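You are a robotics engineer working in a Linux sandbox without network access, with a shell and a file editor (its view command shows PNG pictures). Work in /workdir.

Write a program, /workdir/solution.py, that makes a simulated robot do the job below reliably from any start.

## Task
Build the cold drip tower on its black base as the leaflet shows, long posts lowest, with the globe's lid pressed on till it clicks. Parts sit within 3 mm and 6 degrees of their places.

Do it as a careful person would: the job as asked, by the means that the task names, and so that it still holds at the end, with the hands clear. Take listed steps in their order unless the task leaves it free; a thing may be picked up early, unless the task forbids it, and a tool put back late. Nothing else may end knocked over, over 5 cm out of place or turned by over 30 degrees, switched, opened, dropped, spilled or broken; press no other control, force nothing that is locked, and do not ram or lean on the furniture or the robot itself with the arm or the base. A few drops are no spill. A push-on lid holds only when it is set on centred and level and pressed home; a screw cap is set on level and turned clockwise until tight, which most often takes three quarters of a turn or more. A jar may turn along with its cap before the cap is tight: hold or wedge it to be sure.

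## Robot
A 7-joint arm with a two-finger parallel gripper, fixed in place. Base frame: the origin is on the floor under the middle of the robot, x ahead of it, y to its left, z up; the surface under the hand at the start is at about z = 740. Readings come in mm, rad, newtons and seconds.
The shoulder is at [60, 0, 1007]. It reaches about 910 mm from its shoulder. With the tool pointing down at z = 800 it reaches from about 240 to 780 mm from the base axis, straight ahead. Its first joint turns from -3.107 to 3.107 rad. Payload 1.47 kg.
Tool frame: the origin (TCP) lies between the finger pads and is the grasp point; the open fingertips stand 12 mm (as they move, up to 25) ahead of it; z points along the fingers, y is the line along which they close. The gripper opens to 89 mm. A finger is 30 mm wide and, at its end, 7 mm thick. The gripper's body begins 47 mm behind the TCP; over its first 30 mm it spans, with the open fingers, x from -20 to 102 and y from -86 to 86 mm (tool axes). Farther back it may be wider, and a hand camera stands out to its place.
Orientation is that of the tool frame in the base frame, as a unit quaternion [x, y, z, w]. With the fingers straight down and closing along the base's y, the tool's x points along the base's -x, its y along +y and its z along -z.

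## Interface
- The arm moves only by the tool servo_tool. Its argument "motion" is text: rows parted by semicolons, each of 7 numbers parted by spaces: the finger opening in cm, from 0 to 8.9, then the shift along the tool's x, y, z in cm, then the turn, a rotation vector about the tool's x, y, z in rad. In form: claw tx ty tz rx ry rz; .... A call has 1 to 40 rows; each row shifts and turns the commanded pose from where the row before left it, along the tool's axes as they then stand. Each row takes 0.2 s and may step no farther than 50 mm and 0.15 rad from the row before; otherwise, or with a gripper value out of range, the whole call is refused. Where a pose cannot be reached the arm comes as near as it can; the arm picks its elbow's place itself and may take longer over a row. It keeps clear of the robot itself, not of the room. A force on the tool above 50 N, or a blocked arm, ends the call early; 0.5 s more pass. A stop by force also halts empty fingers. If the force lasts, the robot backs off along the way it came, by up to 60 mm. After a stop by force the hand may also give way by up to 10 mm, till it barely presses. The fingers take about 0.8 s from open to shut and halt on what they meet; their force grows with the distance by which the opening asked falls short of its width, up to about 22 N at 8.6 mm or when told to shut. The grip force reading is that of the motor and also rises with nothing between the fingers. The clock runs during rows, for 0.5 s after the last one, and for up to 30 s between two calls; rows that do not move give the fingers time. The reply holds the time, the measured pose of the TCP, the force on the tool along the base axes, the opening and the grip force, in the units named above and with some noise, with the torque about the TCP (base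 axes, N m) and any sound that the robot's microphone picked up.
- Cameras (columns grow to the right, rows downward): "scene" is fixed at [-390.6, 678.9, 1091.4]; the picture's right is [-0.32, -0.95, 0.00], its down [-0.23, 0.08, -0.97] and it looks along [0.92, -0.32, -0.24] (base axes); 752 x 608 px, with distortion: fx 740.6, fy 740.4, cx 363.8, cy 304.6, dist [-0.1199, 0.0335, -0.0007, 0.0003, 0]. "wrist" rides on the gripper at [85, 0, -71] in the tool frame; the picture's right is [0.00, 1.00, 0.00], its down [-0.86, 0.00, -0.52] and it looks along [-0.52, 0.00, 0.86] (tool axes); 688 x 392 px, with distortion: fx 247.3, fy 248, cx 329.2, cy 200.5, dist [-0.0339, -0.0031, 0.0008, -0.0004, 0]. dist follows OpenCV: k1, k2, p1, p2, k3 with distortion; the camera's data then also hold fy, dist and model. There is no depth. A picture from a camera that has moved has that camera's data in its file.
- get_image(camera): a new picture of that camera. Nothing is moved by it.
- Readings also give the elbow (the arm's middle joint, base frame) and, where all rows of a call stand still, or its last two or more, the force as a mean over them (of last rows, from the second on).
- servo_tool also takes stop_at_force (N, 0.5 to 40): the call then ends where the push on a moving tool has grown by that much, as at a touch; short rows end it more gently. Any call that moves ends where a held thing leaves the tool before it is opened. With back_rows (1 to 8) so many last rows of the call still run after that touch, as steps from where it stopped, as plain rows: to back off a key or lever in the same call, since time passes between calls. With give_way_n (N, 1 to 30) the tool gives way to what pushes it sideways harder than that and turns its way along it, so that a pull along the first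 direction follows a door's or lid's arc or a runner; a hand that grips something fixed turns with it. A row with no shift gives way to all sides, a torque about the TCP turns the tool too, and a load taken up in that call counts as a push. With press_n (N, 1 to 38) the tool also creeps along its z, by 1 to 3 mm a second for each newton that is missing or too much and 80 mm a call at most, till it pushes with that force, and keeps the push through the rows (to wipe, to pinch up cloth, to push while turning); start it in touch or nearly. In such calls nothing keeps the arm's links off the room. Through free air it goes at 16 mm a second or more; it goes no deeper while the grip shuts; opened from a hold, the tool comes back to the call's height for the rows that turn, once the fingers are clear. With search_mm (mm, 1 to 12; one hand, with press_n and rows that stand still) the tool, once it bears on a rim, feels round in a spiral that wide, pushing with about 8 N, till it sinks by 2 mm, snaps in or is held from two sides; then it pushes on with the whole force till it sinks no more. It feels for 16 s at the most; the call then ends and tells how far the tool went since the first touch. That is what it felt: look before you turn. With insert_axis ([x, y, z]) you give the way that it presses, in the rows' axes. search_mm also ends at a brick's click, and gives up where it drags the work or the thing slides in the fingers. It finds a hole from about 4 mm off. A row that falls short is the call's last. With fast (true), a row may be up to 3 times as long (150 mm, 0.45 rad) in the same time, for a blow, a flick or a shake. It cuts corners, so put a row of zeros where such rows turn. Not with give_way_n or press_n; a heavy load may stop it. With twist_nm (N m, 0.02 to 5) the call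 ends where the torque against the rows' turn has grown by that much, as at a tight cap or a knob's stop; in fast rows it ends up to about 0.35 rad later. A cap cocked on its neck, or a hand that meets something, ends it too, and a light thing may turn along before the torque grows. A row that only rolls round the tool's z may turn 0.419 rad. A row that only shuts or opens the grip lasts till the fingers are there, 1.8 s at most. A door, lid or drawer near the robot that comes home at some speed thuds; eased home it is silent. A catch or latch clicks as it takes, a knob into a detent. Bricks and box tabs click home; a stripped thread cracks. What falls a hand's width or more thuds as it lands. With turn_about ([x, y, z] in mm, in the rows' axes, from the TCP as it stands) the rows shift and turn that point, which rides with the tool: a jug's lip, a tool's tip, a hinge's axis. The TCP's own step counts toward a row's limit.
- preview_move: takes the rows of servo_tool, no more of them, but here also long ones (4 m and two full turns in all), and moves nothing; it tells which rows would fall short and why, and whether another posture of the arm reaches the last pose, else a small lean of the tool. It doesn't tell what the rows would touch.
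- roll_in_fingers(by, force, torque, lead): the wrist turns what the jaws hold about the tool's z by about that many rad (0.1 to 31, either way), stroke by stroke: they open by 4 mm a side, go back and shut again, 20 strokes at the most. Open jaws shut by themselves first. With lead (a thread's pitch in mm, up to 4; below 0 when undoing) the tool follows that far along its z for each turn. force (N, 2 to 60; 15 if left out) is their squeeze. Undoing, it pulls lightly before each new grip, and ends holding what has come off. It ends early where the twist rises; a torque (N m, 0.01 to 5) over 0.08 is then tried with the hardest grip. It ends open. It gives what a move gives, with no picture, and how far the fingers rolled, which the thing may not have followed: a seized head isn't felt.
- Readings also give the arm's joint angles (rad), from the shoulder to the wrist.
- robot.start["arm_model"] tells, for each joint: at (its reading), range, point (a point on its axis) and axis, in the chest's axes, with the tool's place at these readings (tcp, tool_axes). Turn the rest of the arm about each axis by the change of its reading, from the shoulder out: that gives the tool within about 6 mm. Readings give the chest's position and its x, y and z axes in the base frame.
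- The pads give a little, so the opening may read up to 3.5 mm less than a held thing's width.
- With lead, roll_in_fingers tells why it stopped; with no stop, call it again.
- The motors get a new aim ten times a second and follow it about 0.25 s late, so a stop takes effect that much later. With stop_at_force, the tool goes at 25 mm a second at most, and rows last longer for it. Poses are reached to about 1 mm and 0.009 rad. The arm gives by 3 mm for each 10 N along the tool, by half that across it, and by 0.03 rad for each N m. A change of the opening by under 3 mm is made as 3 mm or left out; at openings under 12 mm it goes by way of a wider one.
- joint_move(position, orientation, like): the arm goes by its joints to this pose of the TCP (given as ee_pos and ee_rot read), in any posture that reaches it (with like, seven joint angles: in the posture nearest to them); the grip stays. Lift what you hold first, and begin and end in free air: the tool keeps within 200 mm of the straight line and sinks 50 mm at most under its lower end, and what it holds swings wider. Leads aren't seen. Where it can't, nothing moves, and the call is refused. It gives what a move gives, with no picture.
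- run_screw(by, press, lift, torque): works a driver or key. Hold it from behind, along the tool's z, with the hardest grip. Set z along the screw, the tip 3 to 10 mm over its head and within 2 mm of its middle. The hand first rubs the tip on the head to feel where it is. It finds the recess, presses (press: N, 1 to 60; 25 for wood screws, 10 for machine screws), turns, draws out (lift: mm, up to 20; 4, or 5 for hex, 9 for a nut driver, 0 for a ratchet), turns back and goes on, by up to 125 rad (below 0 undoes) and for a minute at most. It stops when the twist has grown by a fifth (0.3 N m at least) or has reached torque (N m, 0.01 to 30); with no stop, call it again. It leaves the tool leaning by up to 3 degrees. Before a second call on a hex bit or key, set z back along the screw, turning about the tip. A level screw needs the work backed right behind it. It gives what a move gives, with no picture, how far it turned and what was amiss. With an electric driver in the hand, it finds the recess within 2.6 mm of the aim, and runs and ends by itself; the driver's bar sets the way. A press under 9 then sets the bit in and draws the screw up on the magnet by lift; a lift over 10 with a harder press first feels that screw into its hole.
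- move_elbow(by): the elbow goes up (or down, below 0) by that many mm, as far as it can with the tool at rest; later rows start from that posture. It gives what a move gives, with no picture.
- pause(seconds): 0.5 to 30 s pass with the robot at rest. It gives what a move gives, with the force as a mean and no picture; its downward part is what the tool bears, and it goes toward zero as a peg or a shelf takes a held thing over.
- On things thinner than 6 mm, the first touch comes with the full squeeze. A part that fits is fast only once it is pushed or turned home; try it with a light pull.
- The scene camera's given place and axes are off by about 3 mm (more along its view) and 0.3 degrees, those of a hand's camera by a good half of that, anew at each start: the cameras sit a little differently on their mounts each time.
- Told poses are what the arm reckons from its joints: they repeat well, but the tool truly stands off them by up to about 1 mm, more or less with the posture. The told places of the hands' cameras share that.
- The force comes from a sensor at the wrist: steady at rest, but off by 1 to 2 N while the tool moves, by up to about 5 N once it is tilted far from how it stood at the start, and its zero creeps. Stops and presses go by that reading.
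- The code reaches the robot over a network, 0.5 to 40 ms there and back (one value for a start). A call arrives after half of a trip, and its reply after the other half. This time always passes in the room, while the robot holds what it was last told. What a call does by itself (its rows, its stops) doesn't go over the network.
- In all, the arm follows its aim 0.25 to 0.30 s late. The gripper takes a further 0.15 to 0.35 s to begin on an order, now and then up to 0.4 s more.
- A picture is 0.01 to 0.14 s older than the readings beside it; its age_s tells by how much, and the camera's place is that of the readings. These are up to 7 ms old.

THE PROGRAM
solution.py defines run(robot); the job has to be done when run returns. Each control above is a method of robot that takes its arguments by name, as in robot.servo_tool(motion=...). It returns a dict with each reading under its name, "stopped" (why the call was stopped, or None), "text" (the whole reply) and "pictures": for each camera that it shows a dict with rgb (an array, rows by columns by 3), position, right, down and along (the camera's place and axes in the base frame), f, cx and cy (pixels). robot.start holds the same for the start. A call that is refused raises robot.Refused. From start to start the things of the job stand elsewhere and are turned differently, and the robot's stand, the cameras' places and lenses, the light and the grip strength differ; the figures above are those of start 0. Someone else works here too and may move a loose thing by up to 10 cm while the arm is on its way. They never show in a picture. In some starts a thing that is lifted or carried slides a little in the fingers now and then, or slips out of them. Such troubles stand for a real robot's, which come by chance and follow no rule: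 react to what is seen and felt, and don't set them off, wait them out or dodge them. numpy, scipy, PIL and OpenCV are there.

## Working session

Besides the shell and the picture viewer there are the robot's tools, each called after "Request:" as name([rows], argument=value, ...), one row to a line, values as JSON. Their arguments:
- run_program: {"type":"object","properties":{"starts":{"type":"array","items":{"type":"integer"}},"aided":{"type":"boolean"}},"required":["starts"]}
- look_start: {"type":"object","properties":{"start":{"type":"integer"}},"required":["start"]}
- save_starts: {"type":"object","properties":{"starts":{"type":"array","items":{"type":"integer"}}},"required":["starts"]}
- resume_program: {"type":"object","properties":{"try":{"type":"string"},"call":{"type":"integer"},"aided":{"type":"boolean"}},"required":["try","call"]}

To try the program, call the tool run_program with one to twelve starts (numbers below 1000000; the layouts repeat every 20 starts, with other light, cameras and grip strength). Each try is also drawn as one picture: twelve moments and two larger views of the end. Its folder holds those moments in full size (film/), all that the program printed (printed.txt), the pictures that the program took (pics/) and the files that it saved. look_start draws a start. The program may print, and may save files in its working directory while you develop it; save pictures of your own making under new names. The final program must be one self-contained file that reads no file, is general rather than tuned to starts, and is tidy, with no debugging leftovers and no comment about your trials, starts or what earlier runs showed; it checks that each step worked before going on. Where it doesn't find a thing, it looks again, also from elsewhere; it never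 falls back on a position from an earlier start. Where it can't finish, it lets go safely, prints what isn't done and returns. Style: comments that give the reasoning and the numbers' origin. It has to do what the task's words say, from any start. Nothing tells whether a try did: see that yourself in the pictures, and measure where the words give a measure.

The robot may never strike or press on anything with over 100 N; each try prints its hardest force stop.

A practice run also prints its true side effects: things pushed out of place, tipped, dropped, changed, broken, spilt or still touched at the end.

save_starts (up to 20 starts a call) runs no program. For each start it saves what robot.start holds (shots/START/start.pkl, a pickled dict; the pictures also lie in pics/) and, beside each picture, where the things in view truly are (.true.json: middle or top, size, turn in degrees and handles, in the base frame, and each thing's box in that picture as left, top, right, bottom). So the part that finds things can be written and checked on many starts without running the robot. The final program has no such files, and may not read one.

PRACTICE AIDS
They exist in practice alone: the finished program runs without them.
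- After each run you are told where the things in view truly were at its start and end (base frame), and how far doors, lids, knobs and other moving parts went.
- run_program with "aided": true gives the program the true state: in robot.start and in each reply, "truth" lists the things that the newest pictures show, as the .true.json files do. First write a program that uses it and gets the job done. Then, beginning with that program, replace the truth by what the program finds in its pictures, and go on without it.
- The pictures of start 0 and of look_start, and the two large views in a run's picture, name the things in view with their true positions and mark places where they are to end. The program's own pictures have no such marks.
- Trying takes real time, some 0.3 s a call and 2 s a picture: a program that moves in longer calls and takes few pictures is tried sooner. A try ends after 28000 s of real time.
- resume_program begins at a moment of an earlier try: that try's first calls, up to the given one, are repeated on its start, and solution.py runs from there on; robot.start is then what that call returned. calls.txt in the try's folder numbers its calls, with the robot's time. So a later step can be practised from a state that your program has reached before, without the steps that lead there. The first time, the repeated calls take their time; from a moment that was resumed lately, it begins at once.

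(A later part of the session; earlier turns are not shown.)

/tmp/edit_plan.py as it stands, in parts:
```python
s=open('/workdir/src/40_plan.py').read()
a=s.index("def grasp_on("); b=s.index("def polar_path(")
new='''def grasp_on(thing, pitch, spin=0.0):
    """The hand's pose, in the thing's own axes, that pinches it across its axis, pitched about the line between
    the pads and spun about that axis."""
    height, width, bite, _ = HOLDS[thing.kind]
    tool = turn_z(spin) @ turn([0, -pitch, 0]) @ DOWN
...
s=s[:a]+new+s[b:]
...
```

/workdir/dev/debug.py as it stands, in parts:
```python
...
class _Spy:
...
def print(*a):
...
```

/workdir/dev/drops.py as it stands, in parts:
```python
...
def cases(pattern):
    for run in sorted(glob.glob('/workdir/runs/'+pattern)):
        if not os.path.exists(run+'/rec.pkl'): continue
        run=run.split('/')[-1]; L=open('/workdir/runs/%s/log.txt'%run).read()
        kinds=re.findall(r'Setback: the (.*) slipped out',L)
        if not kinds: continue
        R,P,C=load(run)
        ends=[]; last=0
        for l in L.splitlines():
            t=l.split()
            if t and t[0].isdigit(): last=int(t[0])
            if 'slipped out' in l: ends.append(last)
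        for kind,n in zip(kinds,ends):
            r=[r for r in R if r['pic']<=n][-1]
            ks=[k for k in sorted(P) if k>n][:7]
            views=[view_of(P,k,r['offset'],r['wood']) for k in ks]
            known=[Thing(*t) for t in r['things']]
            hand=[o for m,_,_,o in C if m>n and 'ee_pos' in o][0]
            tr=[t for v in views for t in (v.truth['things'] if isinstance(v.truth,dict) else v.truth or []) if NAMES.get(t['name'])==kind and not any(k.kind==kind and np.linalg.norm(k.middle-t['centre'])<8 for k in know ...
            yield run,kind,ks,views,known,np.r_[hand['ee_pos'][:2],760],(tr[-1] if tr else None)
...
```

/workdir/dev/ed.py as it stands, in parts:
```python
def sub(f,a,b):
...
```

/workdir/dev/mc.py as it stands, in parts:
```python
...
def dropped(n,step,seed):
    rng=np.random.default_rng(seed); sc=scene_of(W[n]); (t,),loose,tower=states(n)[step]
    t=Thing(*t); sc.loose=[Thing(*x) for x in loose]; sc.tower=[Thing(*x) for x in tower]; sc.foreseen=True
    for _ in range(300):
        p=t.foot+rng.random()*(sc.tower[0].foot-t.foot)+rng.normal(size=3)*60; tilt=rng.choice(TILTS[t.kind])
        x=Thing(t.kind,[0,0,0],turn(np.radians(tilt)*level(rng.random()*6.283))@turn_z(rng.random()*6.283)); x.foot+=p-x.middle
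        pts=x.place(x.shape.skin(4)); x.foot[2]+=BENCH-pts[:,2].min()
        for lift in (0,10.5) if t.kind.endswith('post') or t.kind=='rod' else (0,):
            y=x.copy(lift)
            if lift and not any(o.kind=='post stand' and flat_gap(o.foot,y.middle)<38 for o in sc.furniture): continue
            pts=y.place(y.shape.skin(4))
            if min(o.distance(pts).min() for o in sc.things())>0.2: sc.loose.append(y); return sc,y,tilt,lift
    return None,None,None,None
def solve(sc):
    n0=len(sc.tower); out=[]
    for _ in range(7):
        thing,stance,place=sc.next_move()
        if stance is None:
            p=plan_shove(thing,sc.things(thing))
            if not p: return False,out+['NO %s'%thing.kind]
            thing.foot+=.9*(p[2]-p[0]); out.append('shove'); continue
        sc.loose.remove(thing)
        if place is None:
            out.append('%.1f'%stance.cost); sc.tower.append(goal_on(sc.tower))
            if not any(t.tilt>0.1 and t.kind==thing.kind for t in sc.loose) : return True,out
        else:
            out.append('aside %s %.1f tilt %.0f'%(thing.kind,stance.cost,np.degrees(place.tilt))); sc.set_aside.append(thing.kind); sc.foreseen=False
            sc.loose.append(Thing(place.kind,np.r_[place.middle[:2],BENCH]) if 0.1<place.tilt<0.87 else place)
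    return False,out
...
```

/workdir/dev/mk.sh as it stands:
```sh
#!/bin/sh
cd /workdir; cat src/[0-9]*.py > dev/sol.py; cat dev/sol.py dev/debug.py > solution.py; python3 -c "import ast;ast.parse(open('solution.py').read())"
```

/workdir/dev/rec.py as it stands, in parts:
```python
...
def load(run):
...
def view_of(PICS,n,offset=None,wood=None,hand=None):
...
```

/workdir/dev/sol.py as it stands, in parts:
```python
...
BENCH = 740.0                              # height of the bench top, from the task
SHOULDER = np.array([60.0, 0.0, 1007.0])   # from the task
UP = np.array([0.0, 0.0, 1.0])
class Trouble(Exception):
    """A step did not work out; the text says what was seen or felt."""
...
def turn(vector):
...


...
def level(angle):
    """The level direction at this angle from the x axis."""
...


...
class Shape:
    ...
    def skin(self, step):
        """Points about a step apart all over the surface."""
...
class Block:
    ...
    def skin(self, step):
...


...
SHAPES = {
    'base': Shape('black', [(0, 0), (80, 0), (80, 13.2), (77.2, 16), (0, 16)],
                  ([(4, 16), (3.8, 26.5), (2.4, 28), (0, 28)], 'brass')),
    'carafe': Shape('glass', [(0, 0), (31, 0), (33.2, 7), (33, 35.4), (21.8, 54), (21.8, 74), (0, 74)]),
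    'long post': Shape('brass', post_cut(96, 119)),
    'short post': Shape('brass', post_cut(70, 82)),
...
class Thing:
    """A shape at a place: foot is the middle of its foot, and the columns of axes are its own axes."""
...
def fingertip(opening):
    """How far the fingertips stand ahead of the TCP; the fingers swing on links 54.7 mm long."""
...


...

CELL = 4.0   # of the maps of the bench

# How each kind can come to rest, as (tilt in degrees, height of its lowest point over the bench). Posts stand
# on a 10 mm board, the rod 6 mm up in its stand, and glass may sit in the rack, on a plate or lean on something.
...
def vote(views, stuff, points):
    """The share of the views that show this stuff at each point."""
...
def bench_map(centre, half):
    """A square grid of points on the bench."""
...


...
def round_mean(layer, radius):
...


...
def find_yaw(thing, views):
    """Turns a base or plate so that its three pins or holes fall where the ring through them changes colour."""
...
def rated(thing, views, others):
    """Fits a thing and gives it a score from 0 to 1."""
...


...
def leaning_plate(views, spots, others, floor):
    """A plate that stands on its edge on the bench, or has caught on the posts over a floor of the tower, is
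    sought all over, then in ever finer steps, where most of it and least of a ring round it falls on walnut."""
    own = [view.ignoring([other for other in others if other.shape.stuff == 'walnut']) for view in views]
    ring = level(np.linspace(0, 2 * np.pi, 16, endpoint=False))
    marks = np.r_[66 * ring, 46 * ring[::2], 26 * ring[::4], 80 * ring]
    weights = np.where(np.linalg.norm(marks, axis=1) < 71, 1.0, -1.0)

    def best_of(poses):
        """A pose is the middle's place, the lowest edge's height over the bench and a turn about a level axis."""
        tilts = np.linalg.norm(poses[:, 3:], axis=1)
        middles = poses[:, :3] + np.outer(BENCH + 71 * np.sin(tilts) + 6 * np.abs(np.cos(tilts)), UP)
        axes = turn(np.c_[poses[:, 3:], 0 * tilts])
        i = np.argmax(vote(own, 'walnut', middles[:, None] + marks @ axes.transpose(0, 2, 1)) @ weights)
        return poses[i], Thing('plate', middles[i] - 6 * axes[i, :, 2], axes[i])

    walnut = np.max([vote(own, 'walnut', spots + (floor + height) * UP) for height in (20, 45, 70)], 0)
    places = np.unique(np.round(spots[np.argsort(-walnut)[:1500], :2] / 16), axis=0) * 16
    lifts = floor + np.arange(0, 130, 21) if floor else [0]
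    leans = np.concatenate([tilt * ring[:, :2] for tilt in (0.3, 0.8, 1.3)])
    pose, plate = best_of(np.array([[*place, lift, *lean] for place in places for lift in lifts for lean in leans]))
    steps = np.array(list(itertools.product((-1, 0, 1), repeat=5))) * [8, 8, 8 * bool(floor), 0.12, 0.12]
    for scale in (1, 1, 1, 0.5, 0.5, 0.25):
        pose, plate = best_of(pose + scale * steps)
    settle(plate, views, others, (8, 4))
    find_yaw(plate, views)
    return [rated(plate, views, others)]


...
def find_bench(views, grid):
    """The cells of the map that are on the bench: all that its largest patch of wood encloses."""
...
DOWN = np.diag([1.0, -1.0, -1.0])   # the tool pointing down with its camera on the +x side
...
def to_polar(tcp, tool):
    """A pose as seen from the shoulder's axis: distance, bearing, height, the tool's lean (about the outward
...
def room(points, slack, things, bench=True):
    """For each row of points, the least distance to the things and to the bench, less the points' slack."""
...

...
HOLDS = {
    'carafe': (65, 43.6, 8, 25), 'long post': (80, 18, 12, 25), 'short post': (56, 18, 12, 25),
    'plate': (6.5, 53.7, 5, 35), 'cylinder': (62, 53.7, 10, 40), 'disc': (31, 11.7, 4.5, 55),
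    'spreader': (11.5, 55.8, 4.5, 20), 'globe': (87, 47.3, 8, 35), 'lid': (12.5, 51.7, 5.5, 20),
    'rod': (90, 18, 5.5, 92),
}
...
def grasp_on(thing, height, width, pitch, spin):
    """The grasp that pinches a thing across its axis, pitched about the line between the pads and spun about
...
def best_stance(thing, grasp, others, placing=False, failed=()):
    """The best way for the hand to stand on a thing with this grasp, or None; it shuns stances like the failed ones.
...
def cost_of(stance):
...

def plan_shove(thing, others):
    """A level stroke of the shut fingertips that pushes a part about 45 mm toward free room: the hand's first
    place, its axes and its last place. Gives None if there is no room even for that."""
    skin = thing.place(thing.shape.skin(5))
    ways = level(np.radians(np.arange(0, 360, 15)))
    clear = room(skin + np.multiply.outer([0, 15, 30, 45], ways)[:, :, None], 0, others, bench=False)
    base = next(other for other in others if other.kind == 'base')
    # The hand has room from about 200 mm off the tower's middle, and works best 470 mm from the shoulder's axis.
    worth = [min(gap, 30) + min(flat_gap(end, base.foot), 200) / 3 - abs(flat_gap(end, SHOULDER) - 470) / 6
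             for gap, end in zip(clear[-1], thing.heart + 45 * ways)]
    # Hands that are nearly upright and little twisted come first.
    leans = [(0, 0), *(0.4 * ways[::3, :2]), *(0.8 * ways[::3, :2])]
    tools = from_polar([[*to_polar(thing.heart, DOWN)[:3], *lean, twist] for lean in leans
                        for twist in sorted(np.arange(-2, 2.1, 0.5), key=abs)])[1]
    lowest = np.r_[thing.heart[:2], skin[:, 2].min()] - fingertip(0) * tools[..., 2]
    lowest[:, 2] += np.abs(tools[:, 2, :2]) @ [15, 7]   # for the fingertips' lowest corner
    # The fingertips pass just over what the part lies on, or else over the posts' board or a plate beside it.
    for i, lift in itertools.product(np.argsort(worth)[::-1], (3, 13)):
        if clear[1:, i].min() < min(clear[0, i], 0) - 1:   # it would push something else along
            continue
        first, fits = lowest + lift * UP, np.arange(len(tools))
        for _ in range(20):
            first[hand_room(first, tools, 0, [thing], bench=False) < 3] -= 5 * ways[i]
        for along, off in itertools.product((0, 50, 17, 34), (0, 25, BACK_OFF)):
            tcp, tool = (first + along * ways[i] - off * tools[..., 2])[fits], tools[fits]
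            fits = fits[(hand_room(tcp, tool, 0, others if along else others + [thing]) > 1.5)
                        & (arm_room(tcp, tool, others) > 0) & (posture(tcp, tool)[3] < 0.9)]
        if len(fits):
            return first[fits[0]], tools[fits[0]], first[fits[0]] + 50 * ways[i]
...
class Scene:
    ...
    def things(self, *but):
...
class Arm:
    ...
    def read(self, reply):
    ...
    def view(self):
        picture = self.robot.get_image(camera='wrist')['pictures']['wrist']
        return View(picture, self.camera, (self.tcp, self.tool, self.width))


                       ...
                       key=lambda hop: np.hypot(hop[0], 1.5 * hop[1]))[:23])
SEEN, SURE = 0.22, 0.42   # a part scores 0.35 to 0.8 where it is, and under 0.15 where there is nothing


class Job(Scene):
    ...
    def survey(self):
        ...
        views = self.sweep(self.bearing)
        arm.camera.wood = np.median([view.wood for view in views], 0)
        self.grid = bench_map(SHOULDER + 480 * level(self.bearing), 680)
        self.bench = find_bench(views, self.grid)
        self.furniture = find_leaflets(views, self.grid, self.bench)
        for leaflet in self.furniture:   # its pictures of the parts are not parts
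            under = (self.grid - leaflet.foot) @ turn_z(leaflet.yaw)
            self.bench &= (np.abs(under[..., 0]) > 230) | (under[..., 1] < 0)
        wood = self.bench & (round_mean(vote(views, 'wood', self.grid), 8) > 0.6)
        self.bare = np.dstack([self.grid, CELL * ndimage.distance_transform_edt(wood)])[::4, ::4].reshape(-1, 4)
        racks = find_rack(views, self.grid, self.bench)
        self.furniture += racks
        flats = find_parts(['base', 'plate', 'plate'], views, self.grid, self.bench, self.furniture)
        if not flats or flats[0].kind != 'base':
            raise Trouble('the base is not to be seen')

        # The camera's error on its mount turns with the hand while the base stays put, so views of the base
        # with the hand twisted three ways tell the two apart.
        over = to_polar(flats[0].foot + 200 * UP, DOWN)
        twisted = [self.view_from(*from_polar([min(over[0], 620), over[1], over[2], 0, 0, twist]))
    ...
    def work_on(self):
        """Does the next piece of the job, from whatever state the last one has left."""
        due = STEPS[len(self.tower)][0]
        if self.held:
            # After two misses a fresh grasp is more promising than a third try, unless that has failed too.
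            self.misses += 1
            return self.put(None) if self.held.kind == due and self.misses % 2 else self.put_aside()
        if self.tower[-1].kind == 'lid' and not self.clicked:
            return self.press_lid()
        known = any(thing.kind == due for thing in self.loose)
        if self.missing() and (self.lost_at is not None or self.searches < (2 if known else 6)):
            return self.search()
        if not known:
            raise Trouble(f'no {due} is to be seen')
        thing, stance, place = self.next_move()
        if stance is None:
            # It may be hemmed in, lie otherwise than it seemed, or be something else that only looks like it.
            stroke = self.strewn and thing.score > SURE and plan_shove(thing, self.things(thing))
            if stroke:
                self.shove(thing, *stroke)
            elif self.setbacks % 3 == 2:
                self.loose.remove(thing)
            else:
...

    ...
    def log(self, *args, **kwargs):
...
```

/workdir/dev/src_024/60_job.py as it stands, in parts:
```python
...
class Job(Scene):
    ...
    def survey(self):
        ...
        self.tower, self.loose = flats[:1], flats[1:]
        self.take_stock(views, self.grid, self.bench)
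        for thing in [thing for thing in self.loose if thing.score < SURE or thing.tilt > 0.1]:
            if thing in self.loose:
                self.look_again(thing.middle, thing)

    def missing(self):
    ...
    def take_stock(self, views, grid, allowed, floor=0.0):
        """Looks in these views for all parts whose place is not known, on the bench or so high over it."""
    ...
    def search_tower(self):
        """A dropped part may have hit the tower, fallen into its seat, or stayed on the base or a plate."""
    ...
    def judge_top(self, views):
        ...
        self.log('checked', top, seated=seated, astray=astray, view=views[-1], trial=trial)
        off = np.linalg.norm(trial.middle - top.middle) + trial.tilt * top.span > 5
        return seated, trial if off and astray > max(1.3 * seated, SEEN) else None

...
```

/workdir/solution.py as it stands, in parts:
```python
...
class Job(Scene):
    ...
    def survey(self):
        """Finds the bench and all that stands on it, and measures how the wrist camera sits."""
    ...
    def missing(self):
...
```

```bash
cd /workdir && python3 - <<'E'
import sys; sys.path.insert(0,'dev')
from ed import sub
f='src/30_find.py'
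sub(f,'''    find_yaw(plate, views)
    return [rated(plate, views, others)]
''','''    find_yaw(plate, views)
    return [plate] if rated(plate, views, others).score > SURE else []
''')
sub(f,'''CELL = 4.0   # of the maps of the bench
''','''CELL = 4.0                # of the maps of the bench
SEEN, SURE = 0.22, 0.42   # a part scores 0.35 to 0.8 where it is, and under 0.15 where there is nothing
''')
f='src/60_job.py'
sub(f,'''SEEN, SURE = 0.22, 0.42   # a part scores 0.35 to 0.8 where it is, and under 0.15 where there is nothing
''','')
sub(f,'''        wood = self.bench & (round_mean(vote(views, 'wood', self.grid), 8) > 0.6)
''','''        wood = self.bench & (round_mean(vote(views, 'wood', self.grid), 8) > 0.6)
        # Nothing is set aside next to the scene camera, where a leaning hand leaves the wrist no room.
        wood &= np.linalg.norm((self.grid - arm.robot.start['pictures']['scene']['position'])[..., :2], axis=-1) > 430
''')
E
cat src/[0-9]*.py > dev/sol.py; cd dev; python3 t42.py; timeout 500 python3 drops.py '0[12]*' 'lid|spreader' 2>&1 | cut -c1-200
```

```text
020_start221 plate 130 [402.0, 383.0, 796.0] 47 bench ['0.67 err [0. 1. 0.] tilt 47'] 0.4s
021_start246 plate 240 [517.0, 17.0, 943.0] 24 plate ['0.69 err [ 0. -0. -0.] tilt 24'] 1.7s
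021_start247 plate 159 [544.0, 374.0, 803.0] 58 base [] 0.9s
024_start286 carafe 39 [678.0, -307.0, 771.0] 106 bench ['0.58 err [ 1. -3. -1.] tilt 107'] 0.8s
024_start286 plate 385 [499.0, 56.0, 881.0] 52 plate ['0.69 err [-0.  0.  0.] tilt 52'] 1.7s
024_start297 plate 176 [537.0, 384.0, 881.0] 0 base ['0.76 err [-0.  0.  0.] tilt 0'] 1.1s
024_start284 lid 361 [525.0, 85.0, 749.0] 180 bench ['0.66 err [0. 0. 0.] tilt 177'] 0.6s
024_start280 carafe 40 [494.0, 337.0, 793.0] 0 base ['0.55 err [ 0. -0.  0.] tilt 0'] 0.7s
014_start13 186 spreader true None  | 0s
015_start26 152 spreader true ([640.0, -469.0, 748.0], 0) moved 51 | 0.79 err [-1.  0.  0.] tilt 0 0s
020_start225 148 spreader true ([606.0, -390.0, 748.0], 0) moved 60 | 0.80 err [ 0. -0.  0.] tilt 0 0s
020_start226 969 lid true ([376.0, -15.0, 749.0], 0) moved 121 | 0.62 err [0. 1. 0.] tilt 0 1s
020_start232 335 lid true ([564.0, 30.0, 749.0], 0) moved 12 | 0.73 err [-0.  0.  0.] tilt 0 1s
020_start234 310 lid true ([500.0, 105.0, 749.0], 0) moved 12 | 0.70 err [-1.  0.  0.] tilt 0 1s
021_start242 471 lid true ([496.0, 112.0, 749.0], 0) moved 61 | 0.69 err [0. 1. 0.] tilt 0 1s
021_start245 386 lid true ([354.0, 68.0, 749.0], 0) moved 122 | 0.71 err [1. 1. 0.] tilt 0 1s
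023_start260 171 spreader true ([760.0, 319.0, 761.0], 43) moved 152 | 0.79 err [-0.  1. -0.] tilt 41 0s
023_start263 397 lid true ([226.0, -968.0, 9.0], 0) moved 1152 | 1s
023_start275 166 spreader true ([491.0, -7.0, 872.0], 0) moved 59 | 1s
024_start283 388 lid true ([387.0, -277.0, 9.0], 180) moved 440 | 1s
024_start284 361 lid true ([525.0, 85.0, 749.0], 180) moved 86 | 0.66 err [0. 0. 0.] tilt 177 1s
024_start284 416 lid true None  | 1s
024_start288 208 spreader true ([525.0, 189.0, 748.0], 0) moved 56 | 0.77 err [-0.  1.  0.] tilt 0 0s
024_start291 309 lid true ([231.0, -502.0, 9.0], 0) moved 852 | 1s
024_start298 227 spreader true ([482.0, 151.0, 758.0], 32) moved 142 | 0.62 err [1. 2. 1.] tilt 32 0s
```

```bash
cd /workdir/dev && cat > t44.py <<'E'
from t12 import *
# feasible leans for a flipped lid: pick with the corner, place on its edge
for kind in ('lid','spreader'):
  lid=Thing(kind,[530,0,BENCH+SHAPES[kind].height],turn([np.pi,0,0]))
  h,w=HOLDS[kind][:2]
  for pitch in np.radians([-148,-144,-140,-136,-128,-120,120,128,136,140,144,148]):
    g=grasp_on(lid,h,w,pitch,0)
    under=UP; pinch=h*UP; depth=SHAPES[kind].height-h-2
    tool=g.tool
    corners=np.array([[-15,0,fingertip(w)],[15,0,fingertip(w)]])@tool.T
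    c=corners[np.argmax(corners@under)]
    tcp=pinch+depth*under-c
    g=g._replace(tcp=tcp)
    pick=best_stance(lid,g,[])
    out=[]
    for tilt in (60,66,70,74,78):
        best=np.inf
        for b in (0,90,180,270):
            place=Thing(kind,[530,0,BENCH],turn(np.radians(tilt)*level(np.radians(b)))); place.foot[2]+=BENCH-place.place(place.shape.skin(3))[:,2].min()
            best=min(best,cost_of(best_stance(place,g,[],placing=True)))
        out.append(round(best,1))
    print(kind,round(np.degrees(pitch)),round(cost_of(pick),1),out)
E
python3 t44.py
```

```text
lid -148 1.0 [inf, inf, inf, inf, inf]
lid -144 1.5 [inf, inf, inf, inf, inf]
lid -140 2.2 [inf, inf, inf, inf, inf]
lid -136 2.9 [inf, inf, inf, inf, inf]
lid -128 3.9 [inf, inf, inf, inf, inf]
lid -120 4.9 [inf, inf, inf, inf, np.float64(1.3)]
lid 120 inf [np.float64(5.0), np.float64(4.4), np.float64(4.0), np.float64(3.6), np.float64(2.5)]
lid 128 inf [inf, np.float64(5.2), np.float64(4.8), np.float64(4.4), np.float64(4.0)]
lid 136 inf [inf, inf, inf, inf, np.float64(4.8)]
lid 140 inf [inf, inf, inf, inf, inf]
lid 144 0.7 [inf, inf, inf, inf, inf]
lid 148 0.6 [inf, inf, inf, inf, inf]
spreader -148 1.0 [inf, inf, inf, inf, inf]
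spreader -144 1.5 [inf, inf, inf, inf, inf]
spreader -140 2.2 [inf, inf, inf, inf, inf]
spreader -136 2.9 [inf, inf, inf, inf, inf]
spreader -128 4.0 [inf, inf, inf, inf, inf]
spreader -120 4.9 [inf, inf, inf, inf, np.float64(1.3)]
spreader 120 inf [np.float64(5.0), np.float64(4.4), np.float64(4.0), np.float64(2.8), np.float64(2.5)]
spreader 128 inf [inf, np.float64(5.2), np.float64(4.8), np.float64(4.4), np.float64(4.0)]
spreader 136 inf [inf, inf, inf, np.float64(5.2), np.float64(4.8)]
spreader 140 inf [inf, inf, inf, inf, np.float64(5.2)]
spreader 144 0.7 [inf, inf, inf, inf, inf]
spreader 148 0.6 [inf, inf, inf, inf, inf]
```

```bash
cd /workdir && cat dev/t41.py && python3 - <<'E'
import sys; sys.path.insert(0,'dev')
from ed import sub
f='src/40_plan.py'
sub(f,'''def plan_shove(thing, others):
    """A level stroke of the shut fingertips that pushes a part about 45 mm toward free room: the hand's first
    place, its axes and its last place. Gives None if there is no room even for that."""
''','''def plan_shove(thing, others, bare):
    """A level stroke of the shut fingertips that pushes a part about 45 mm toward free room and these points of
    bare bench: the hand's first place, its axes and its last place. Gives None if there is no room even for that."""
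''')
sub(f,'''    # Hands that are nearly upright''','''    off_bare = np.linalg.norm(np.r_[thing.heart + 45 * ways, [thing.heart]][:, None, :2] - bare[:, :2], axis=-1).min(1)
    # Hands that are nearly upright''')
sub(f,'''        if clear[1:, i].min() < min(clear[0, i], 0) - 1:   # it would push something else along
            continue
''','''        if clear[1:, i].min() < min(clear[0, i], 0) - 1 or off_bare[i] > max(off_bare[-1], 20):
            continue   # it would push something else along, or go toward the bench's edge
''')
f='src/60_job.py'
sub(f,'''            stroke = self.strewn and thing.score > SURE and plan_shove(thing, self.things(thing))
''','''            stroke = (self.strewn and thing.score > SURE
                      and plan_shove(thing, self.things(thing), self.bare[self.bare[:, 3] > 25]))
''')
E
cat src/[0-9]*.py > dev/sol.py; cat dev/t39.py dev/rec.py
```

```text
from t39 import *
for n,k in (('023_start279','rod'),('023_start260','rod'),('023_start261','rod'),('023_start276','disc'),('023_start278','cylinder'),('021_start243','short post')):
    s,r=scene_of(n)
    for th in [t for t in s.loose if t.kind==k and t.tilt>.1]:
        t0=time.time(); p=plan_shove(th,s.things(th)); print(n,th.heart,th.axis,p and (p[0],p[2]-p[0],to_polar(p[0],p[1])[3:]),'%.0fs'%(time.time()-t0))
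        if p:
            th.foot+=45*unit(p[2]-p[0]); m=s.next_move(); print('    then',m[0].kind,m[1] and m[1].cost,m[2] and m[2].middle)
from rec import *
import time
def scene_of(run,idx=-1):
    R,P,C=load(run); r=R[idx]; T=[Thing(*t) for t in r['things']]; s=Scene()
    s.furniture=[t for t in T if t.shape.stuff=='wood']; rest=[t for t in T if t.shape.stuff!='wood']
    i=[t.kind for t in rest].index('base'); s.loose,s.tower=rest[:i],rest[i:]
    vs=[view_of(P,k,r['offset'],r['wood']) for k in sorted(P)[3:11]]
    grid=bench_map(s.tower[0].foot,500); wood=find_bench(vs,grid)&(round_mean(vote(vs,'wood',grid),8)>0.6)
    s.bare=np.dstack([grid,CELL*ndimage.distance_transform_edt(wood)])[::4,::4].reshape(-1,4)
    return s,r
if __name__=='__main__':
  for n in sys.argv[1:]:
    s,r=scene_of(n); t0=time.time(); th,st,pl=s.next_move()
    tr=[(t['centre'],t['tilt']) for t in r['truth'] if NAMES.get(t['name'])==th.kind]
    print(n,th.kind,th.middle,'tilt %.0f'%np.degrees(th.tilt),tr,'|',st and (round(st.cost,1),st.grasp.height,to_polar(st.tcp,st.tool)),pl and pl.middle,'%.0fs'%(time.time()-t0))
from tv import *
def load(run):
    REC,PICS,CALLS=pickle.load(open('/workdir/runs/%s/rec.pkl'%run,'rb')); return REC,PICS,CALLS
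def view_of(PICS,n,offset=None,wood=None,hand=None):
    p=dict(PICS[n]); p['rgb']=cv2.imdecode(p['jpg'],1)[:,:,::-1].copy()
    cam=Camera(); cam.wood=wood
    if offset is not None: cam.offset=offset
    hand=hand or hand_of(p)
    v=View(p,cam,hand if p['camera']=='wrist' else None); v.rgb=p['rgb']; v.hand=hand; v.truth=p['truth']; return v
def calls(CALLS,a,b):
    for n,name,k,o in CALLS:
        if a<=n<=b: print(n,name,k,'t',o.get('clock'),o.get('ee_pos'),'F',o.get('wrist_force'),'w',o.get('width'),'ff',o.get('finger_force'),o.get('heard') or '',(o.get('stopped') or '')[:60])
```

```bash
cd /workdir/dev && sed -i 's/plan_shove(th,s.things(th))/plan_shove(th,s.things(th),s.bare[s.bare[:,3]>25])/' t41.py && sed -i 's/plan_shove(thing,sc.things(thing))/plan_shove(thing,sc.things(thing),sc.bare[sc.bare[:,3]>25])/' mc.py && python3 t41.py 2>&1 | cut -c1-250
```

```text
023_start279 [620.61 108.69 748.41] [-0.3   0.95  0.05] None 8s
023_start260 [542.3  286.77 765.5 ] [-0.22  0.96  0.17] (array([568.95, 289.36, 789.75]), array([-35.36, -35.36,   0.  ]), array([ 0.8 ,  0.02, -0.98])) 4s
    then rod None None
023_start261 [466.91 182.72 749.2 ] [ 0.66 -0.75  0.08] None 2s
023_start276 [582.17  87.74 753.03] [-0.19 -0.84 -0.51] (array([540.28,  89.99, 770.17]), array([ 48.3 , -12.94,   0.  ]), array([ 0.4 , -0.01, -0.52])) 0s
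    then spreader 0.2691634214254732 [635.92 -18.56 748.  ]
023_start278 [ 962.91 -208.91  765.02] [-0.79  0.62  0.01] None 9s
021_start243 [227.05 449.55 749.08] [-0.73 -0.68  0.03] (array([274.35, 463.88, 780.83]), array([-48.3 , -12.94,   0.  ]), array([0.26, 0.3 , 0.08])) 1s
    then short post 5.502229481415352 None
```

```bash
cd /workdir && python3 - <<'E'
import sys; sys.path.insert(0,'dev')
from ed import sub
f='src/40_plan.py'
sub(f,'''def plan_shove(thing, others, bare):
    """A level stroke of the shut fingertips that pushes a part about 45 mm toward free room and these points of
    bare bench: the hand's first place, its axes and its last place. Gives None if there is no room even for that."""
''','''def plan_shove(thing, others, inland):
    """A level stroke of the shut fingertips that pushes a part about 45 mm toward free room, but not away from the
    inland cells of the bench: the hand's first place, its axes and its last place. Gives None if there is none."""
''')
sub(f,'''    off_bare = np.linalg.norm(np.r_[thing.heart + 45 * ways, [thing.heart]][:, None, :2] - bare[:, :2], axis=-1).min(1)
''','')
sub(f,'''        if clear[1:, i].min() < min(clear[0, i], 0) - 1 or off_bare[i] > max(off_bare[-1], 20):
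''','''        now, then = (np.linalg.norm((inland - thing.heart - far * ways[i])[:, :2], axis=1).min() for far in (0, 45))
        if clear[1:, i].min() < min(clear[0, i], 0) - 1 or then > now + CELL:
''')
f='src/60_job.py'
sub(f,'''            stroke = (self.strewn and thing.score > SURE
                      and plan_shove(thing, self.things(thing), self.bare[self.bare[:, 3] > 25]))
''','''            inland = self.grid[CELL * ndimage.distance_transform_edt(self.bench) > 40]
            stroke = self.strewn and thing.score > SURE and plan_shove(thing, self.things(thing), inland)
''')
sub('dev/t39.py',"    return s,r","    s.grid,s.bench=grid,find_bench(vs,grid); s.inland=grid[CELL*ndimage.distance_transform_edt(s.bench)>40]\n    return s,r")
sub('dev/t41.py',"s.bare[s.bare[:,3]>25]","s.inland")
sub('dev/mc.py',"sc.bare[sc.bare[:,3]>25]","sc.inland")
sub('dev/t12.py',"    return sc\n","    sc.inland=w['grid'][CELL*ndimage.distance_transform_edt(w['bench'])>40]\n    return sc\n")
E
cat src/[0-9]*.py > dev/sol.py; cd dev; python3 t41.py 2>&1 | cut -c1-250
```

```text
Traceback (most recent call last):
  File "/workdir/dev/t41.py", line 5, in <module>
    t0=time.time(); p=plan_shove(th,s.things(th),s.bare[s.bare[:,3]>25]); print(n,th.heart,th.axis,p and (p[0],p[2]-p[0],to_polar(p[0],p[1])[3:]),'%.0fs'%(time.time()-t0))
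                      ~~~~~~~~~~^^^^^^^^^^^^^^^^^^^^^^^^^^^^^^^^^^^^^^^^
  File "/workdir/dev/sol.py", line 1178, in plan_shove
    now, then = (np.linalg.norm((inland - thing.heart - far * ways[i])[:, :2], axis=1).min() for far in (0, 45))
    ^^^^^^^^^
  File "/workdir/dev/sol.py", line 1178, in <genexpr>
    now, then = (np.linalg.norm((inland - thing.heart - far * ways[i])[:, :2], axis=1).min() for far in (0, 45))
                                 ~~~~~~~^~~~~~~~~~~~~
ValueError: operands could not be broadcast together with shapes (885,4) (3,) Traceback (most recent call last):
  File "<stdin>", line 23, in <module>
  File "/workdir/dev/ed.py", line 3, in sub
    s=open(f).read(); assert s.count(a)==1,(f,a,s.count(a)); open(f,'w').write(s.replace(a,b))
      ~~~~^^^
FileNotFoundError: [Errno 2] No such file or directory: '/workdir/src/dev/t39.py'
```

```bash
cd /workdir && cat dev/ed.py; python3 - <<'E'
import sys; sys.path.insert(0,'dev')
from ed import sub
sub('/workdir/dev/t39.py',"    return s,r","    s.grid,s.bench=grid,find_bench(vs,grid); s.inland=grid[CELL*ndimage.distance_transform_edt(s.bench)>40]\n    return s,r")
sub('/workdir/dev/t41.py',"s.bare[s.bare[:,3]>25]","s.inland")
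sub('/workdir/dev/mc.py',"sc.bare[sc.bare[:,3]>25]","sc.inland")
sub('/workdir/dev/t12.py',"    return sc\n","    sc.inland=w['grid'][CELL*ndimage.distance_transform_edt(w['bench'])>40]\n    return sc\n")
E
cd dev; python3 t41.py 2>&1 | cut -c1-250
```

```text
def sub(f,a,b):
    f='/workdir/src/'+f if not f.startswith(('src','/')) else f
    s=open(f).read(); assert s.count(a)==1,(f,a,s.count(a)); open(f,'w').write(s.replace(a,b))
023_start279 [620.61 108.69 748.41] [-0.3   0.95  0.05] None 12s
023_start260 [542.3  286.77 765.5 ] [-0.22  0.96  0.17] (array([568.95, 289.36, 789.75]), array([-35.36, -35.36,   0.  ]), array([ 0.8 ,  0.02, -0.98])) 5s
    then rod None None
023_start261 [466.91 182.72 749.2 ] [ 0.66 -0.75  0.08] (array([425.31, 201.67, 771.15]), array([ 35.36, -35.36,   0.  ]), array([ 0.52, -0.61, -0.08])) 3s
    then rod None None
023_start276 [582.17  87.74 753.03] [-0.19 -0.84 -0.51] (array([540.28,  89.99, 770.17]), array([ 48.3 , -12.94,   0.  ]), array([ 0.4 , -0.01, -0.52])) 0s
    then spreader 0.2691634214254732 [635.92 -18.56 748.  ]
023_start278 [ 962.91 -208.91  765.02] [-0.79  0.62  0.01] None 11s
021_start243 [227.05 449.55 749.08] [-0.73 -0.68  0.03] (array([274.35, 463.88, 780.83]), array([-48.3 , -12.94,   0.  ]), array([0.26, 0.3 , 0.08])) 2s
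    then short post 5.502229481415352 None
```

```bash
cd /workdir/dev && cat > mkresume.py <<'E'
# appends a wrapper that takes up the job right after a recorded drop
from rec import *
import re,base64,zlib
S={}
for spec in sys.argv[1:]:
    run,kind,*nth=spec.split(':'); nth=int(nth[0]) if nth else -1
    R,P,C=load(run); L=open('/workdir/runs/%s/log.txt'%run).read().splitlines(); last=0; ends=[]
    for l in L:
        t=l.split()
        if t and t[0].isdigit(): last=int(t[0])
        if 'the %s slipped out'%kind in l: ends.append(last)
    n=ends[nth]; r=[r for r in R if r['pic']<=n][-1]
    m,o=[(m,o) for m,_,_,o in C if m>n and 'ee_pos' in o and (o.get('stopped') or o['width']>0 and m==n+1 or 0)][0]
    # the call at which it left the hand
    cand=[(m,o) for m,name,k,o in C if m>n and name!='get_image']
    print(run,kind,'after',n,[(m,o['ee_pos'],o['width'],(o.get('stopped') or '')[:30]) for m,o in cand[:3]])
    m,o=next(((m,o) for m,o in cand[:3] if o.get('heard') or o.get('stopped')),cand[0])
    vs=[view_of(P,k,r['offset'],r['wood']) for k in sorted(P)[3:11]]
    base=[t for t in r['things'] if t[0]=='base'][0]; bearing=to_polar(base[1],DOWN)[1]
    grid=bench_map(SHOULDER+480*level(bearing),680); bench=find_bench(vs,grid); wood=bench&(round_mean(vote(vs,'wood',grid),8)>0.6)
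    S[round(o['clock'],1)]=dict(run=run,things=[(k,f.tolist(),a.tolist()) for k,f,a in r['things']],offset=r['offset'].tolist(),wood=np.asarray(r['wood']).tolist(),bearing=float(bearing),bench=np.packbits(bench).tobytes(),woody=np.packbits(wood).tobytes())
    print('   resume at call',m,'clock',o['clock'])
blob=base64.b64encode(zlib.compress(pickle.dumps(S,2))).decode()
open('/workdir/dev/resumer.py','w').write('''

# ======== takes up the job after a recorded drop
import base64 as _b64, zlib as _zl
_S=_pk.loads(_zl.decompress(_b64.b64decode(%r)))
def _survey(job):
    s=_S[min(_S,key=lambda t:abs(t-job.arm.reply['clock']))]; _w('resumed '+s['run'])
    T=[Thing(*t) for t in s['things']]; job.furniture=[t for t in T if t.shape.stuff=='wood']; rest=[t for t in T if t.shape.stuff!='wood']
    i=[t.kind for t in rest].index('base'); job.loose,job.tower=rest[:i],rest[i:]
    job.arm.camera.offset=np.array(s['offset']); job.arm.camera.wood=np.array(s['wood']); job.bearing=s['bearing']
    job.grid=bench_map(SHOULDER+480*level(job.bearing),680); sh=job.grid.shape[:2]
    job.bench,wood=(np.unpackbits(np.frombuffer(s[k],np.uint8))[:sh[0]*sh[1]].reshape(sh)>0 for k in('bench','woody'))
    job.bare=np.dstack([job.grid,CELL*ndimage.distance_transform_edt(wood)])[::4,::4].reshape(-1,4)
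    job.clicked=job.tower[-1].kind=='lid'; job.strewn=job.foreseen=True; job.lost_at=np.r_[job.arm.tcp[:2],BENCH+20]; job._stop=len(job.tower)+1
_work=Job.work_on
def _work_on(job):
    if len(job.tower)>=job._stop and not job.held and job.lost_at is None: job.setbacks=99; raise Trouble('enough')
    return _work(job)
Job.survey=_survey; Job.work_on=_work_on
'''%blob)
E
python3 mkresume.py 024_start280:carafe 024_start297:plate 021_start246:plate 024_start286:plate 023_start276:disc 023_start261:rod 023_start260:rod "021_start243:short post" 020_start221:plate:0 2>&1 | cut -c1-260; ls -la resumer.py
```

```text
024_start280 carafe after 37 [(38, [493.0, 336.1, 869.6], 51.7, ''), (39, [517.6, 221.2, 893.3], 88.9, ''), (41, [445.1, 390.1, 923.9], 88.9, '')]
   resume at call 38 clock 98.0
024_start297 plate after 173 [(174, [505.2, 408.8, 919.7], 60.8, ''), (175, [427.4, 429.1, 891.2], 88.8, ''), (177, [576.4, 318.1, 923.3], 88.8, '')]
   resume at call 174 clock 366.6
021_start246 plate after 237 [(238, [551.6, 33.6, 1001.3], 62.0, ''), (239, [545.1, 92.5, 909.0], 88.8, ''), (241, [544.2, -97.8, 910.0], 88.8, '')]
   resume at call 238 clock 441.9
024_start286 plate after 382 [(383, [545.8, 45.7, 1001.8], 61.9, ''), (384, [542.5, 102.3, 909.7], 88.7, ''), (386, [479.9, -143.8, 941.5], 88.7, '')]
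   resume at call 383 clock 779.5
023_start276 disc after 162 [(163, [525.1, 181.6, 1015.9], 19.6, ''), (164, [517.2, 64.5, 894.4], 88.8, ''), (166, [570.0, 154.9, 931.1], 88.8, '')]
   resume at call 163 clock 323.7
023_start261 rod after 305 [(306, [380.4, 322.4, 1197.8], 25.6, ''), (307, [241.1, 394.6, 942.6], 88.8, ''), (309, [507.9, 257.9, 953.3], 88.8, '')]
   resume at call 306 clock 587.5
023_start260 rod after 315 [(316, [552.9, 253.8, 1197.7], 25.5, ''), (317, [556.3, 135.6, 892.8], 88.4, ''), (319, [410.2, 225.0, 1054.5], 88.4, '')]
   resume at call 316 clock 573.9
021_start243 short post after 337 [(338, [267.6, 486.9, 965.7], 0.0, 'stopped in row 7: the held thi'), (339, [149.1, 480.1, 892.6], 88.8, ''), (341, [329.6, 452.7, 924.4], 88.8, '')]
   resume at call 338 clock 631.2
020_start221 plate after 127 [(128, [354.5, 357.2, 954.0], 60.9, ''), (129, [462.4, 269.2, 909.9], 88.8, ''), (131, [333.3, 323.7, 931.7], 88.8, '')]
   resume at call 128 clock 265.0
-rw-r--r-- 1 agent agent 69124 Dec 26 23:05 resumer.py
```

```bash
cd /workdir && sh dev/mk.sh && cat dev/resumer.py >> solution.py && cd /tmp && python3 - <<'E'
import importlib.util,pickle
s=importlib.util.spec_from_file_location('s','/workdir/solution.py'); m=importlib.util.module_from_spec(s); s.loader.exec_module(m)
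st=pickle.load(open('/workdir/shots/0/start.pkl','rb')); st['clock']=366.6
class R:
    start=st
    class Refused(Exception): pass
j=m.Job(m._Spy(R())); j.survey(); print([t.kind for t in j.tower],len(j.loose),len(j.furniture),j.bench.sum(),j.bare[:,3].max(),j.missing())
E
```

```text
['base', 'carafe', 'long post', 'long post', 'long post'] 10 10 58898 138.62178760930766 ['plate']
```

Request:
resume_program(try="024_start280", call=38, aided=true)

```text
start 280: the program ran to its end; ended at 136 s after 16 calls; force stops 0; side effects: none; picture: runs/025_start280/film.png
truly, at the start (base frame, mm): tower base middle [493.0, 339.0, 754.0], turned 66.0 degrees; small carafe middle [784.0, 105.0, 777.0], turned -47.0 degrees; long post middle [114.0, 545.0, 809.0], turned -45.0 degrees; long post middle [156.0, 588.0, 809.0], turned -45.0 degrees; long post middle [199.0, 630.0, 809.0], turned -45.0 degrees; tower plate middle [223.0, 389.0, 746.0], turned 11.0 degrees; short post middle [156.0, 503.0, 791.0], turned -45.0 degrees; short post middle [199.0, 545.0, 791.0], turned -45.0 degrees; short post middle [241.0, 588.0, 791.0], turned -45.0 degrees; tower plate middle [381.0, 544.0, 746.0], turned -108.0 degrees; grounds cylinder middle [314.0, 227.0, 777.0], turned -146.0 degrees; filter disc middle [678.0, 7.0, 757.0], turned 58.0 degrees; drip spreader middle [716.0, 277.0, 748.0], turned -22.0 degrees; water globe middle [672.0, 167.0, 788.0], turned -107.0 degrees; drip valve rod middle [711.0, 67.0, 794.0], turned -45.0 degrees; globe lid middle [572.0, 18.0, 749.0], turned 157.0 degrees
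truly, at the end (base frame, mm): tower base middle [493.0, 339.0, 754.0], turned 66.0 degrees; small carafe middle [494.0, 337.0, 793.0], turned 10.0 degrees; long post middle [114.0, 545.0, 809.0], turned -45.0 degrees; long post middle [156.0, 588.0, 809.0], turned -45.0 degrees; long post middle [199.0, 630.0, 809.0], turned -45.0 degrees; tower plate middle [223.0, 389.0, 746.0], turned 11.0 degrees; short post middle [156.0, 503.0, 791.0], turned -45.0 degrees; short post middle [199.0, 545.0, 791.0], turned -45.0 degrees; short post middle [241.0, 588.0, 791.0], turned -45.0 degrees; tower plate middle [381.0, 544.0, 746.0], turned -108.0 degrees; grounds cylinder middle [314.0, 227.0, 777.0], turned -146.0 degrees; filter disc middle [678.0, 7.0, 757.0], turned 58.0 degrees; drip spreader middle [716.0, 277.0, 748.0], turned -22.0 degrees; water globe middle [672.0, 167.0, 788.0], turned -107.0 degrees; drip valve rod middle [711.0, 67.0, 794.0], turned -45.0 degrees; globe lid middle [572.0, 18.0, 749.0], turned 157.0 degrees
Setback: enough
Not done. Not on the tower: long post, long post, long post, plate, cylinder, disc, spreader, short post, short post, short post, plate, globe, lid, rod. The lid has not clicked.
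```

Request:
resume_program(try="024_start297", call=174, aided=true)

```text
start 297: the program ran to its end; ended at 583 s after 120 calls; force stops 0; side effects: none; picture: runs/026_start297/film.png
truly, at the start (base frame, mm): tower base middle [538.0, 377.0, 754.0], turned -122.0 degrees; small carafe middle [833.0, 30.0, 777.0], turned 52.0 degrees; long post middle [184.0, 545.0, 809.0], turned -45.0 degrees; long post middle [227.0, 588.0, 809.0], turned -45.0 degrees; long post middle [269.0, 630.0, 809.0], turned -45.0 degrees; tower plate middle [310.0, 326.0, 746.0], turned -32.0 degrees; short post middle [227.0, 503.0, 791.0], turned -45.0 degrees; short post middle [269.0, 545.0, 791.0], turned -45.0 degrees; short post middle [312.0, 588.0, 791.0], turned -45.0 degrees; tower plate middle [453.0, 576.0, 746.0], turned -35.0 degrees; grounds cylinder middle [424.0, 219.0, 777.0], turned -9.0 degrees; filter disc middle [634.0, -41.0, 757.0], turned 65.0 degrees; drip spreader middle [719.0, 180.0, 748.0], turned 8.0 degrees; water globe middle [771.0, 327.0, 778.0], turned 147.0 degrees; drip valve rod middle [782.0, 67.0, 794.0], turned -45.0 degrees; globe lid middle [542.0, 124.0, 749.0], turned 131.0 degrees
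truly, at the end (base frame, mm): tower base middle [538.0, 377.0, 754.0], turned -122.0 degrees; small carafe middle [537.0, 377.0, 793.0], turned 130.0 degrees; long post middle [540.0, 433.0, 815.0], turned -76.0 degrees; long post middle [489.0, 352.0, 815.0], turned -97.0 degrees; long post middle [585.0, 346.0, 816.0], turned -107.0 degrees; tower plate middle [310.0, 326.0, 746.0], turned -32.0 degrees; short post middle [227.0, 503.0, 791.0], turned -45.0 degrees; short post middle [269.0, 545.0, 791.0], turned -45.0 degrees; short post middle [312.0, 588.0, 791.0], turned -45.0 degrees; tower plate middle [536.0, 385.0, 881.0], turned -119.0 degrees; grounds cylinder middle [424.0, 219.0, 777.0], turned -9.0 degrees; filter disc middle [634.0, -41.0, 757.0], turned 65.0 degrees; drip spreader middle [719.0, 180.0, 748.0], turned 8.0 degrees; water globe middle [47.0, 556.0, 778.0], turned 110.0 degrees; drip valve rod middle [782.0, 67.0, 794.0], turned -45.0 degrees; globe lid middle [542.0, 124.0, 749.0], turned 131.0 degrees
Setback: the long post is not in its seat
Setback: there is no way to take the long post
Setback: no long post is to be seen
Setback: no long post is to be seen
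Setback: no long post is to be seen
Setback: no long post is to be seen
Setback: no long post is to be seen
Setback: no long post is to be seen
Setback: no long post is to be seen
Not done. Not on the tower: long post, plate, cylinder, disc, spreader, short post, short post, short post, plate, globe, lid, rod. The lid has not clicked.
```

```bash
ls -d /workdir/runs/02[5-9]*
```

```text
/workdir/runs/025_start280
/workdir/runs/026_start297
```

```bash
cd /workdir; cut -c1-220 runs/025_start280/log.txt; cut -c1-220 runs/026_start297/log.txt
```

```text
resumed 024_start280
  15 tower base support 0.70 moved [-0.3 -0.   0. ] ERR[ 0.4 -0.6  0. ] tilt 0/0 yaw -0.4 TRIAL ERR[ 0.2 -0.7  0. ] tilt 0/0 yaw -0.4
  15 checked carafe seated 0.53 astray 0.58 ERR[-0.8  1.3  0. ] tilt 0/0 TRIAL ERR[-0.1 -0.2  0.4] tilt 0/0
!! Setback: enough
!! Not done. Not on the tower: long post, long post, long post, plate, cylinder, disc, spreader, short post, short post, short post, plate, globe, lid, rod. The lid has not clicked.
real time 47 cpu 3
resumed 024_start297
  14 found plate score 0.76 at [535.9 384.9 881.5] ERR[-0.1 -0.1  0.5] tilt 0/0 yaw 0.3
  14 tower base support 0.64 moved [-0.3  0.3  0. ] ERR[-0.3  1.2 -0. ] tilt 0/0 yaw -0.1 TRIAL ERR[-0.7  1.5 -0. ] tilt 0/0 yaw -0.1
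  14 checked long post seated 0.56 astray 0.77 ERR[-0.4  2.8 -0.5] tilt 0/2 TRIAL ERR[0.5 0.7 0.6] tilt 2/2
!! Setback: the long post is not in its seat
!! Setback: there is no way to take the long post
!! Setback: no long post is to be seen
!! Setback: no long post is to be seen
!! Setback: no long post is to be seen
!! Setback: no long post is to be seen
!! Setback: no long post is to be seen
!! Setback: no long post is to be seen
!! Setback: no long post is to be seen
!! Not done. Not on the tower: long post, plate, cylinder, disc, spreader, short post, short post, short post, plate, globe, lid, rod. The lid has not clicked.
real time 335 cpu 21
```

```bash
cd /workdir && python3 - <<'E'
import sys; sys.path.insert(0,'dev')
from ed import sub
f='src/60_job.py'
sub(f,'''        off = np.linalg.norm(trial.middle - top.middle) + trial.tilt * top.span > 5
''','''        off = np.hypot(np.linalg.norm(trial.middle - top.middle), trial.tilt * top.span) > 4.5   # more than its play
''')
sub(f,'''        self.take_stock(views, self.grid, self.bench)

    # ---- picking up''','''        self.take_stock(views, self.grid, self.bench)
        if self.strewn and self.missing():
            self.search_tower()

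    # ---- picking up''')
E
sh dev/mk.sh && cat dev/resumer.py >> solution.py
```

```text
(no output)
```

Request:
resume_program(try="024_start297", call=174, aided=true)

```text
start 297: the program ran to its end; ended at 427 s after 29 calls; force stops 0; side effects: none; picture: runs/027_start297/film.png
truly, at the start (base frame, mm): tower base middle [538.0, 377.0, 754.0], turned -122.0 degrees; small carafe middle [833.0, 30.0, 777.0], turned 52.0 degrees; long post middle [184.0, 545.0, 809.0], turned -45.0 degrees; long post middle [227.0, 588.0, 809.0], turned -45.0 degrees; long post middle [269.0, 630.0, 809.0], turned -45.0 degrees; tower plate middle [310.0, 326.0, 746.0], turned -32.0 degrees; short post middle [227.0, 503.0, 791.0], turned -45.0 degrees; short post middle [269.0, 545.0, 791.0], turned -45.0 degrees; short post middle [312.0, 588.0, 791.0], turned -45.0 degrees; tower plate middle [453.0, 576.0, 746.0], turned -35.0 degrees; grounds cylinder middle [424.0, 219.0, 777.0], turned -9.0 degrees; filter disc middle [634.0, -41.0, 757.0], turned 65.0 degrees; drip spreader middle [719.0, 180.0, 748.0], turned 8.0 degrees; water globe middle [771.0, 327.0, 778.0], turned 147.0 degrees; drip valve rod middle [782.0, 67.0, 794.0], turned -45.0 degrees; globe lid middle [542.0, 124.0, 749.0], turned 131.0 degrees
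truly, at the end (base frame, mm): tower base middle [538.0, 377.0, 754.0], turned -122.0 degrees; small carafe middle [537.0, 377.0, 793.0], turned 130.0 degrees; long post middle [540.0, 433.0, 815.0], turned -76.0 degrees; long post middle [489.0, 352.0, 815.0], turned -97.0 degrees; long post middle [584.0, 348.0, 815.0], turned -107.0 degrees; tower plate middle [310.0, 326.0, 746.0], turned -32.0 degrees; short post middle [227.0, 503.0, 791.0], turned -45.0 degrees; short post middle [269.0, 545.0, 791.0], turned -45.0 degrees; short post middle [312.0, 588.0, 791.0], turned -45.0 degrees; tower plate middle [538.0, 377.0, 858.0], turned -122.0 degrees; grounds cylinder middle [424.0, 219.0, 777.0], turned -9.0 degrees; filter disc middle [634.0, -41.0, 757.0], turned 65.0 degrees; drip spreader middle [719.0, 180.0, 748.0], turned 8.0 degrees; water globe middle [47.0, 556.0, 778.0], turned 110.0 degrees; drip valve rod middle [782.0, 67.0, 794.0], turned -45.0 degrees; globe lid middle [542.0, 124.0, 749.0], turned 131.0 degrees
Setback: enough
Not done. Not on the tower: cylinder, disc, spreader, short post, short post, short post, plate, globe, lid, rod. The lid has not clicked.
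```

Request:
resume_program(try="021_start246", call=238, aided=true)

```text
start 246: the program ran to its end; ended at 511 s after 35 calls; force stops 0; side effects: none; picture: runs/028_start246/film.png
truly, at the start (base frame, mm): tower base middle [526.0, -2.0, 754.0], turned -94.0 degrees; small carafe middle [589.0, -257.0, 777.0], turned 106.0 degrees; long post middle [466.0, 405.0, 809.0], turned -90.0 degrees; long post middle [526.0, 405.0, 809.0], turned -90.0 degrees; long post middle [586.0, 405.0, 809.0], turned -90.0 degrees; tower plate middle [456.0, 218.0, 746.0], turned -72.0 degrees; short post middle [466.0, 345.0, 791.0], turned -90.0 degrees; short post middle [526.0, 345.0, 791.0], turned -90.0 degrees; short post middle [586.0, 345.0, 791.0], turned -90.0 degrees; tower plate middle [725.0, 179.0, 746.0], turned -17.0 degrees; grounds cylinder middle [665.0, -49.0, 777.0], turned -94.0 degrees; filter disc middle [481.0, -336.0, 757.0], turned -127.0 degrees; drip spreader middle [650.0, -434.0, 748.0], turned 100.0 degrees; water globe middle [349.0, -165.0, 788.0], turned -37.0 degrees; drip valve rod middle [550.0, -355.0, 794.0], turned -90.0 degrees; globe lid middle [376.0, -16.0, 749.0], turned 27.0 degrees
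truly, at the end (base frame, mm): tower base middle [526.0, -2.0, 754.0], turned -94.0 degrees; small carafe middle [526.0, -2.0, 793.0], turned 132.0 degrees; long post middle [581.0, -6.0, 815.0], turned -131.0 degrees; long post middle [502.0, 48.0, 815.0], turned -124.0 degrees; long post middle [495.0, -48.0, 815.0], turned -144.0 degrees; tower plate middle [526.0, -2.0, 940.0], turned 86.0 degrees; short post middle [581.0, -6.0, 905.0], turned -135.0 degrees; short post middle [502.0, 48.0, 905.0], turned -175.0 degrees; short post middle [495.0, -48.0, 905.0], turned -76.0 degrees; tower plate middle [526.0, -2.0, 858.0], turned -94.0 degrees; grounds cylinder middle [527.0, -2.0, 873.0], turned -98.0 degrees; filter disc middle [528.0, -2.0, 884.0], turned -91.0 degrees; drip spreader middle [527.0, -1.0, 912.0], turned 129.0 degrees; water globe middle [349.0, -165.0, 788.0], turned -37.0 degrees; drip valve rod middle [550.0, -355.0, 794.0], turned -90.0 degrees; globe lid middle [376.0, -16.0, 749.0], turned 27.0 degrees
Setback: enough
Not done. Not on the tower: globe, lid, rod. The lid has not clicked.
```

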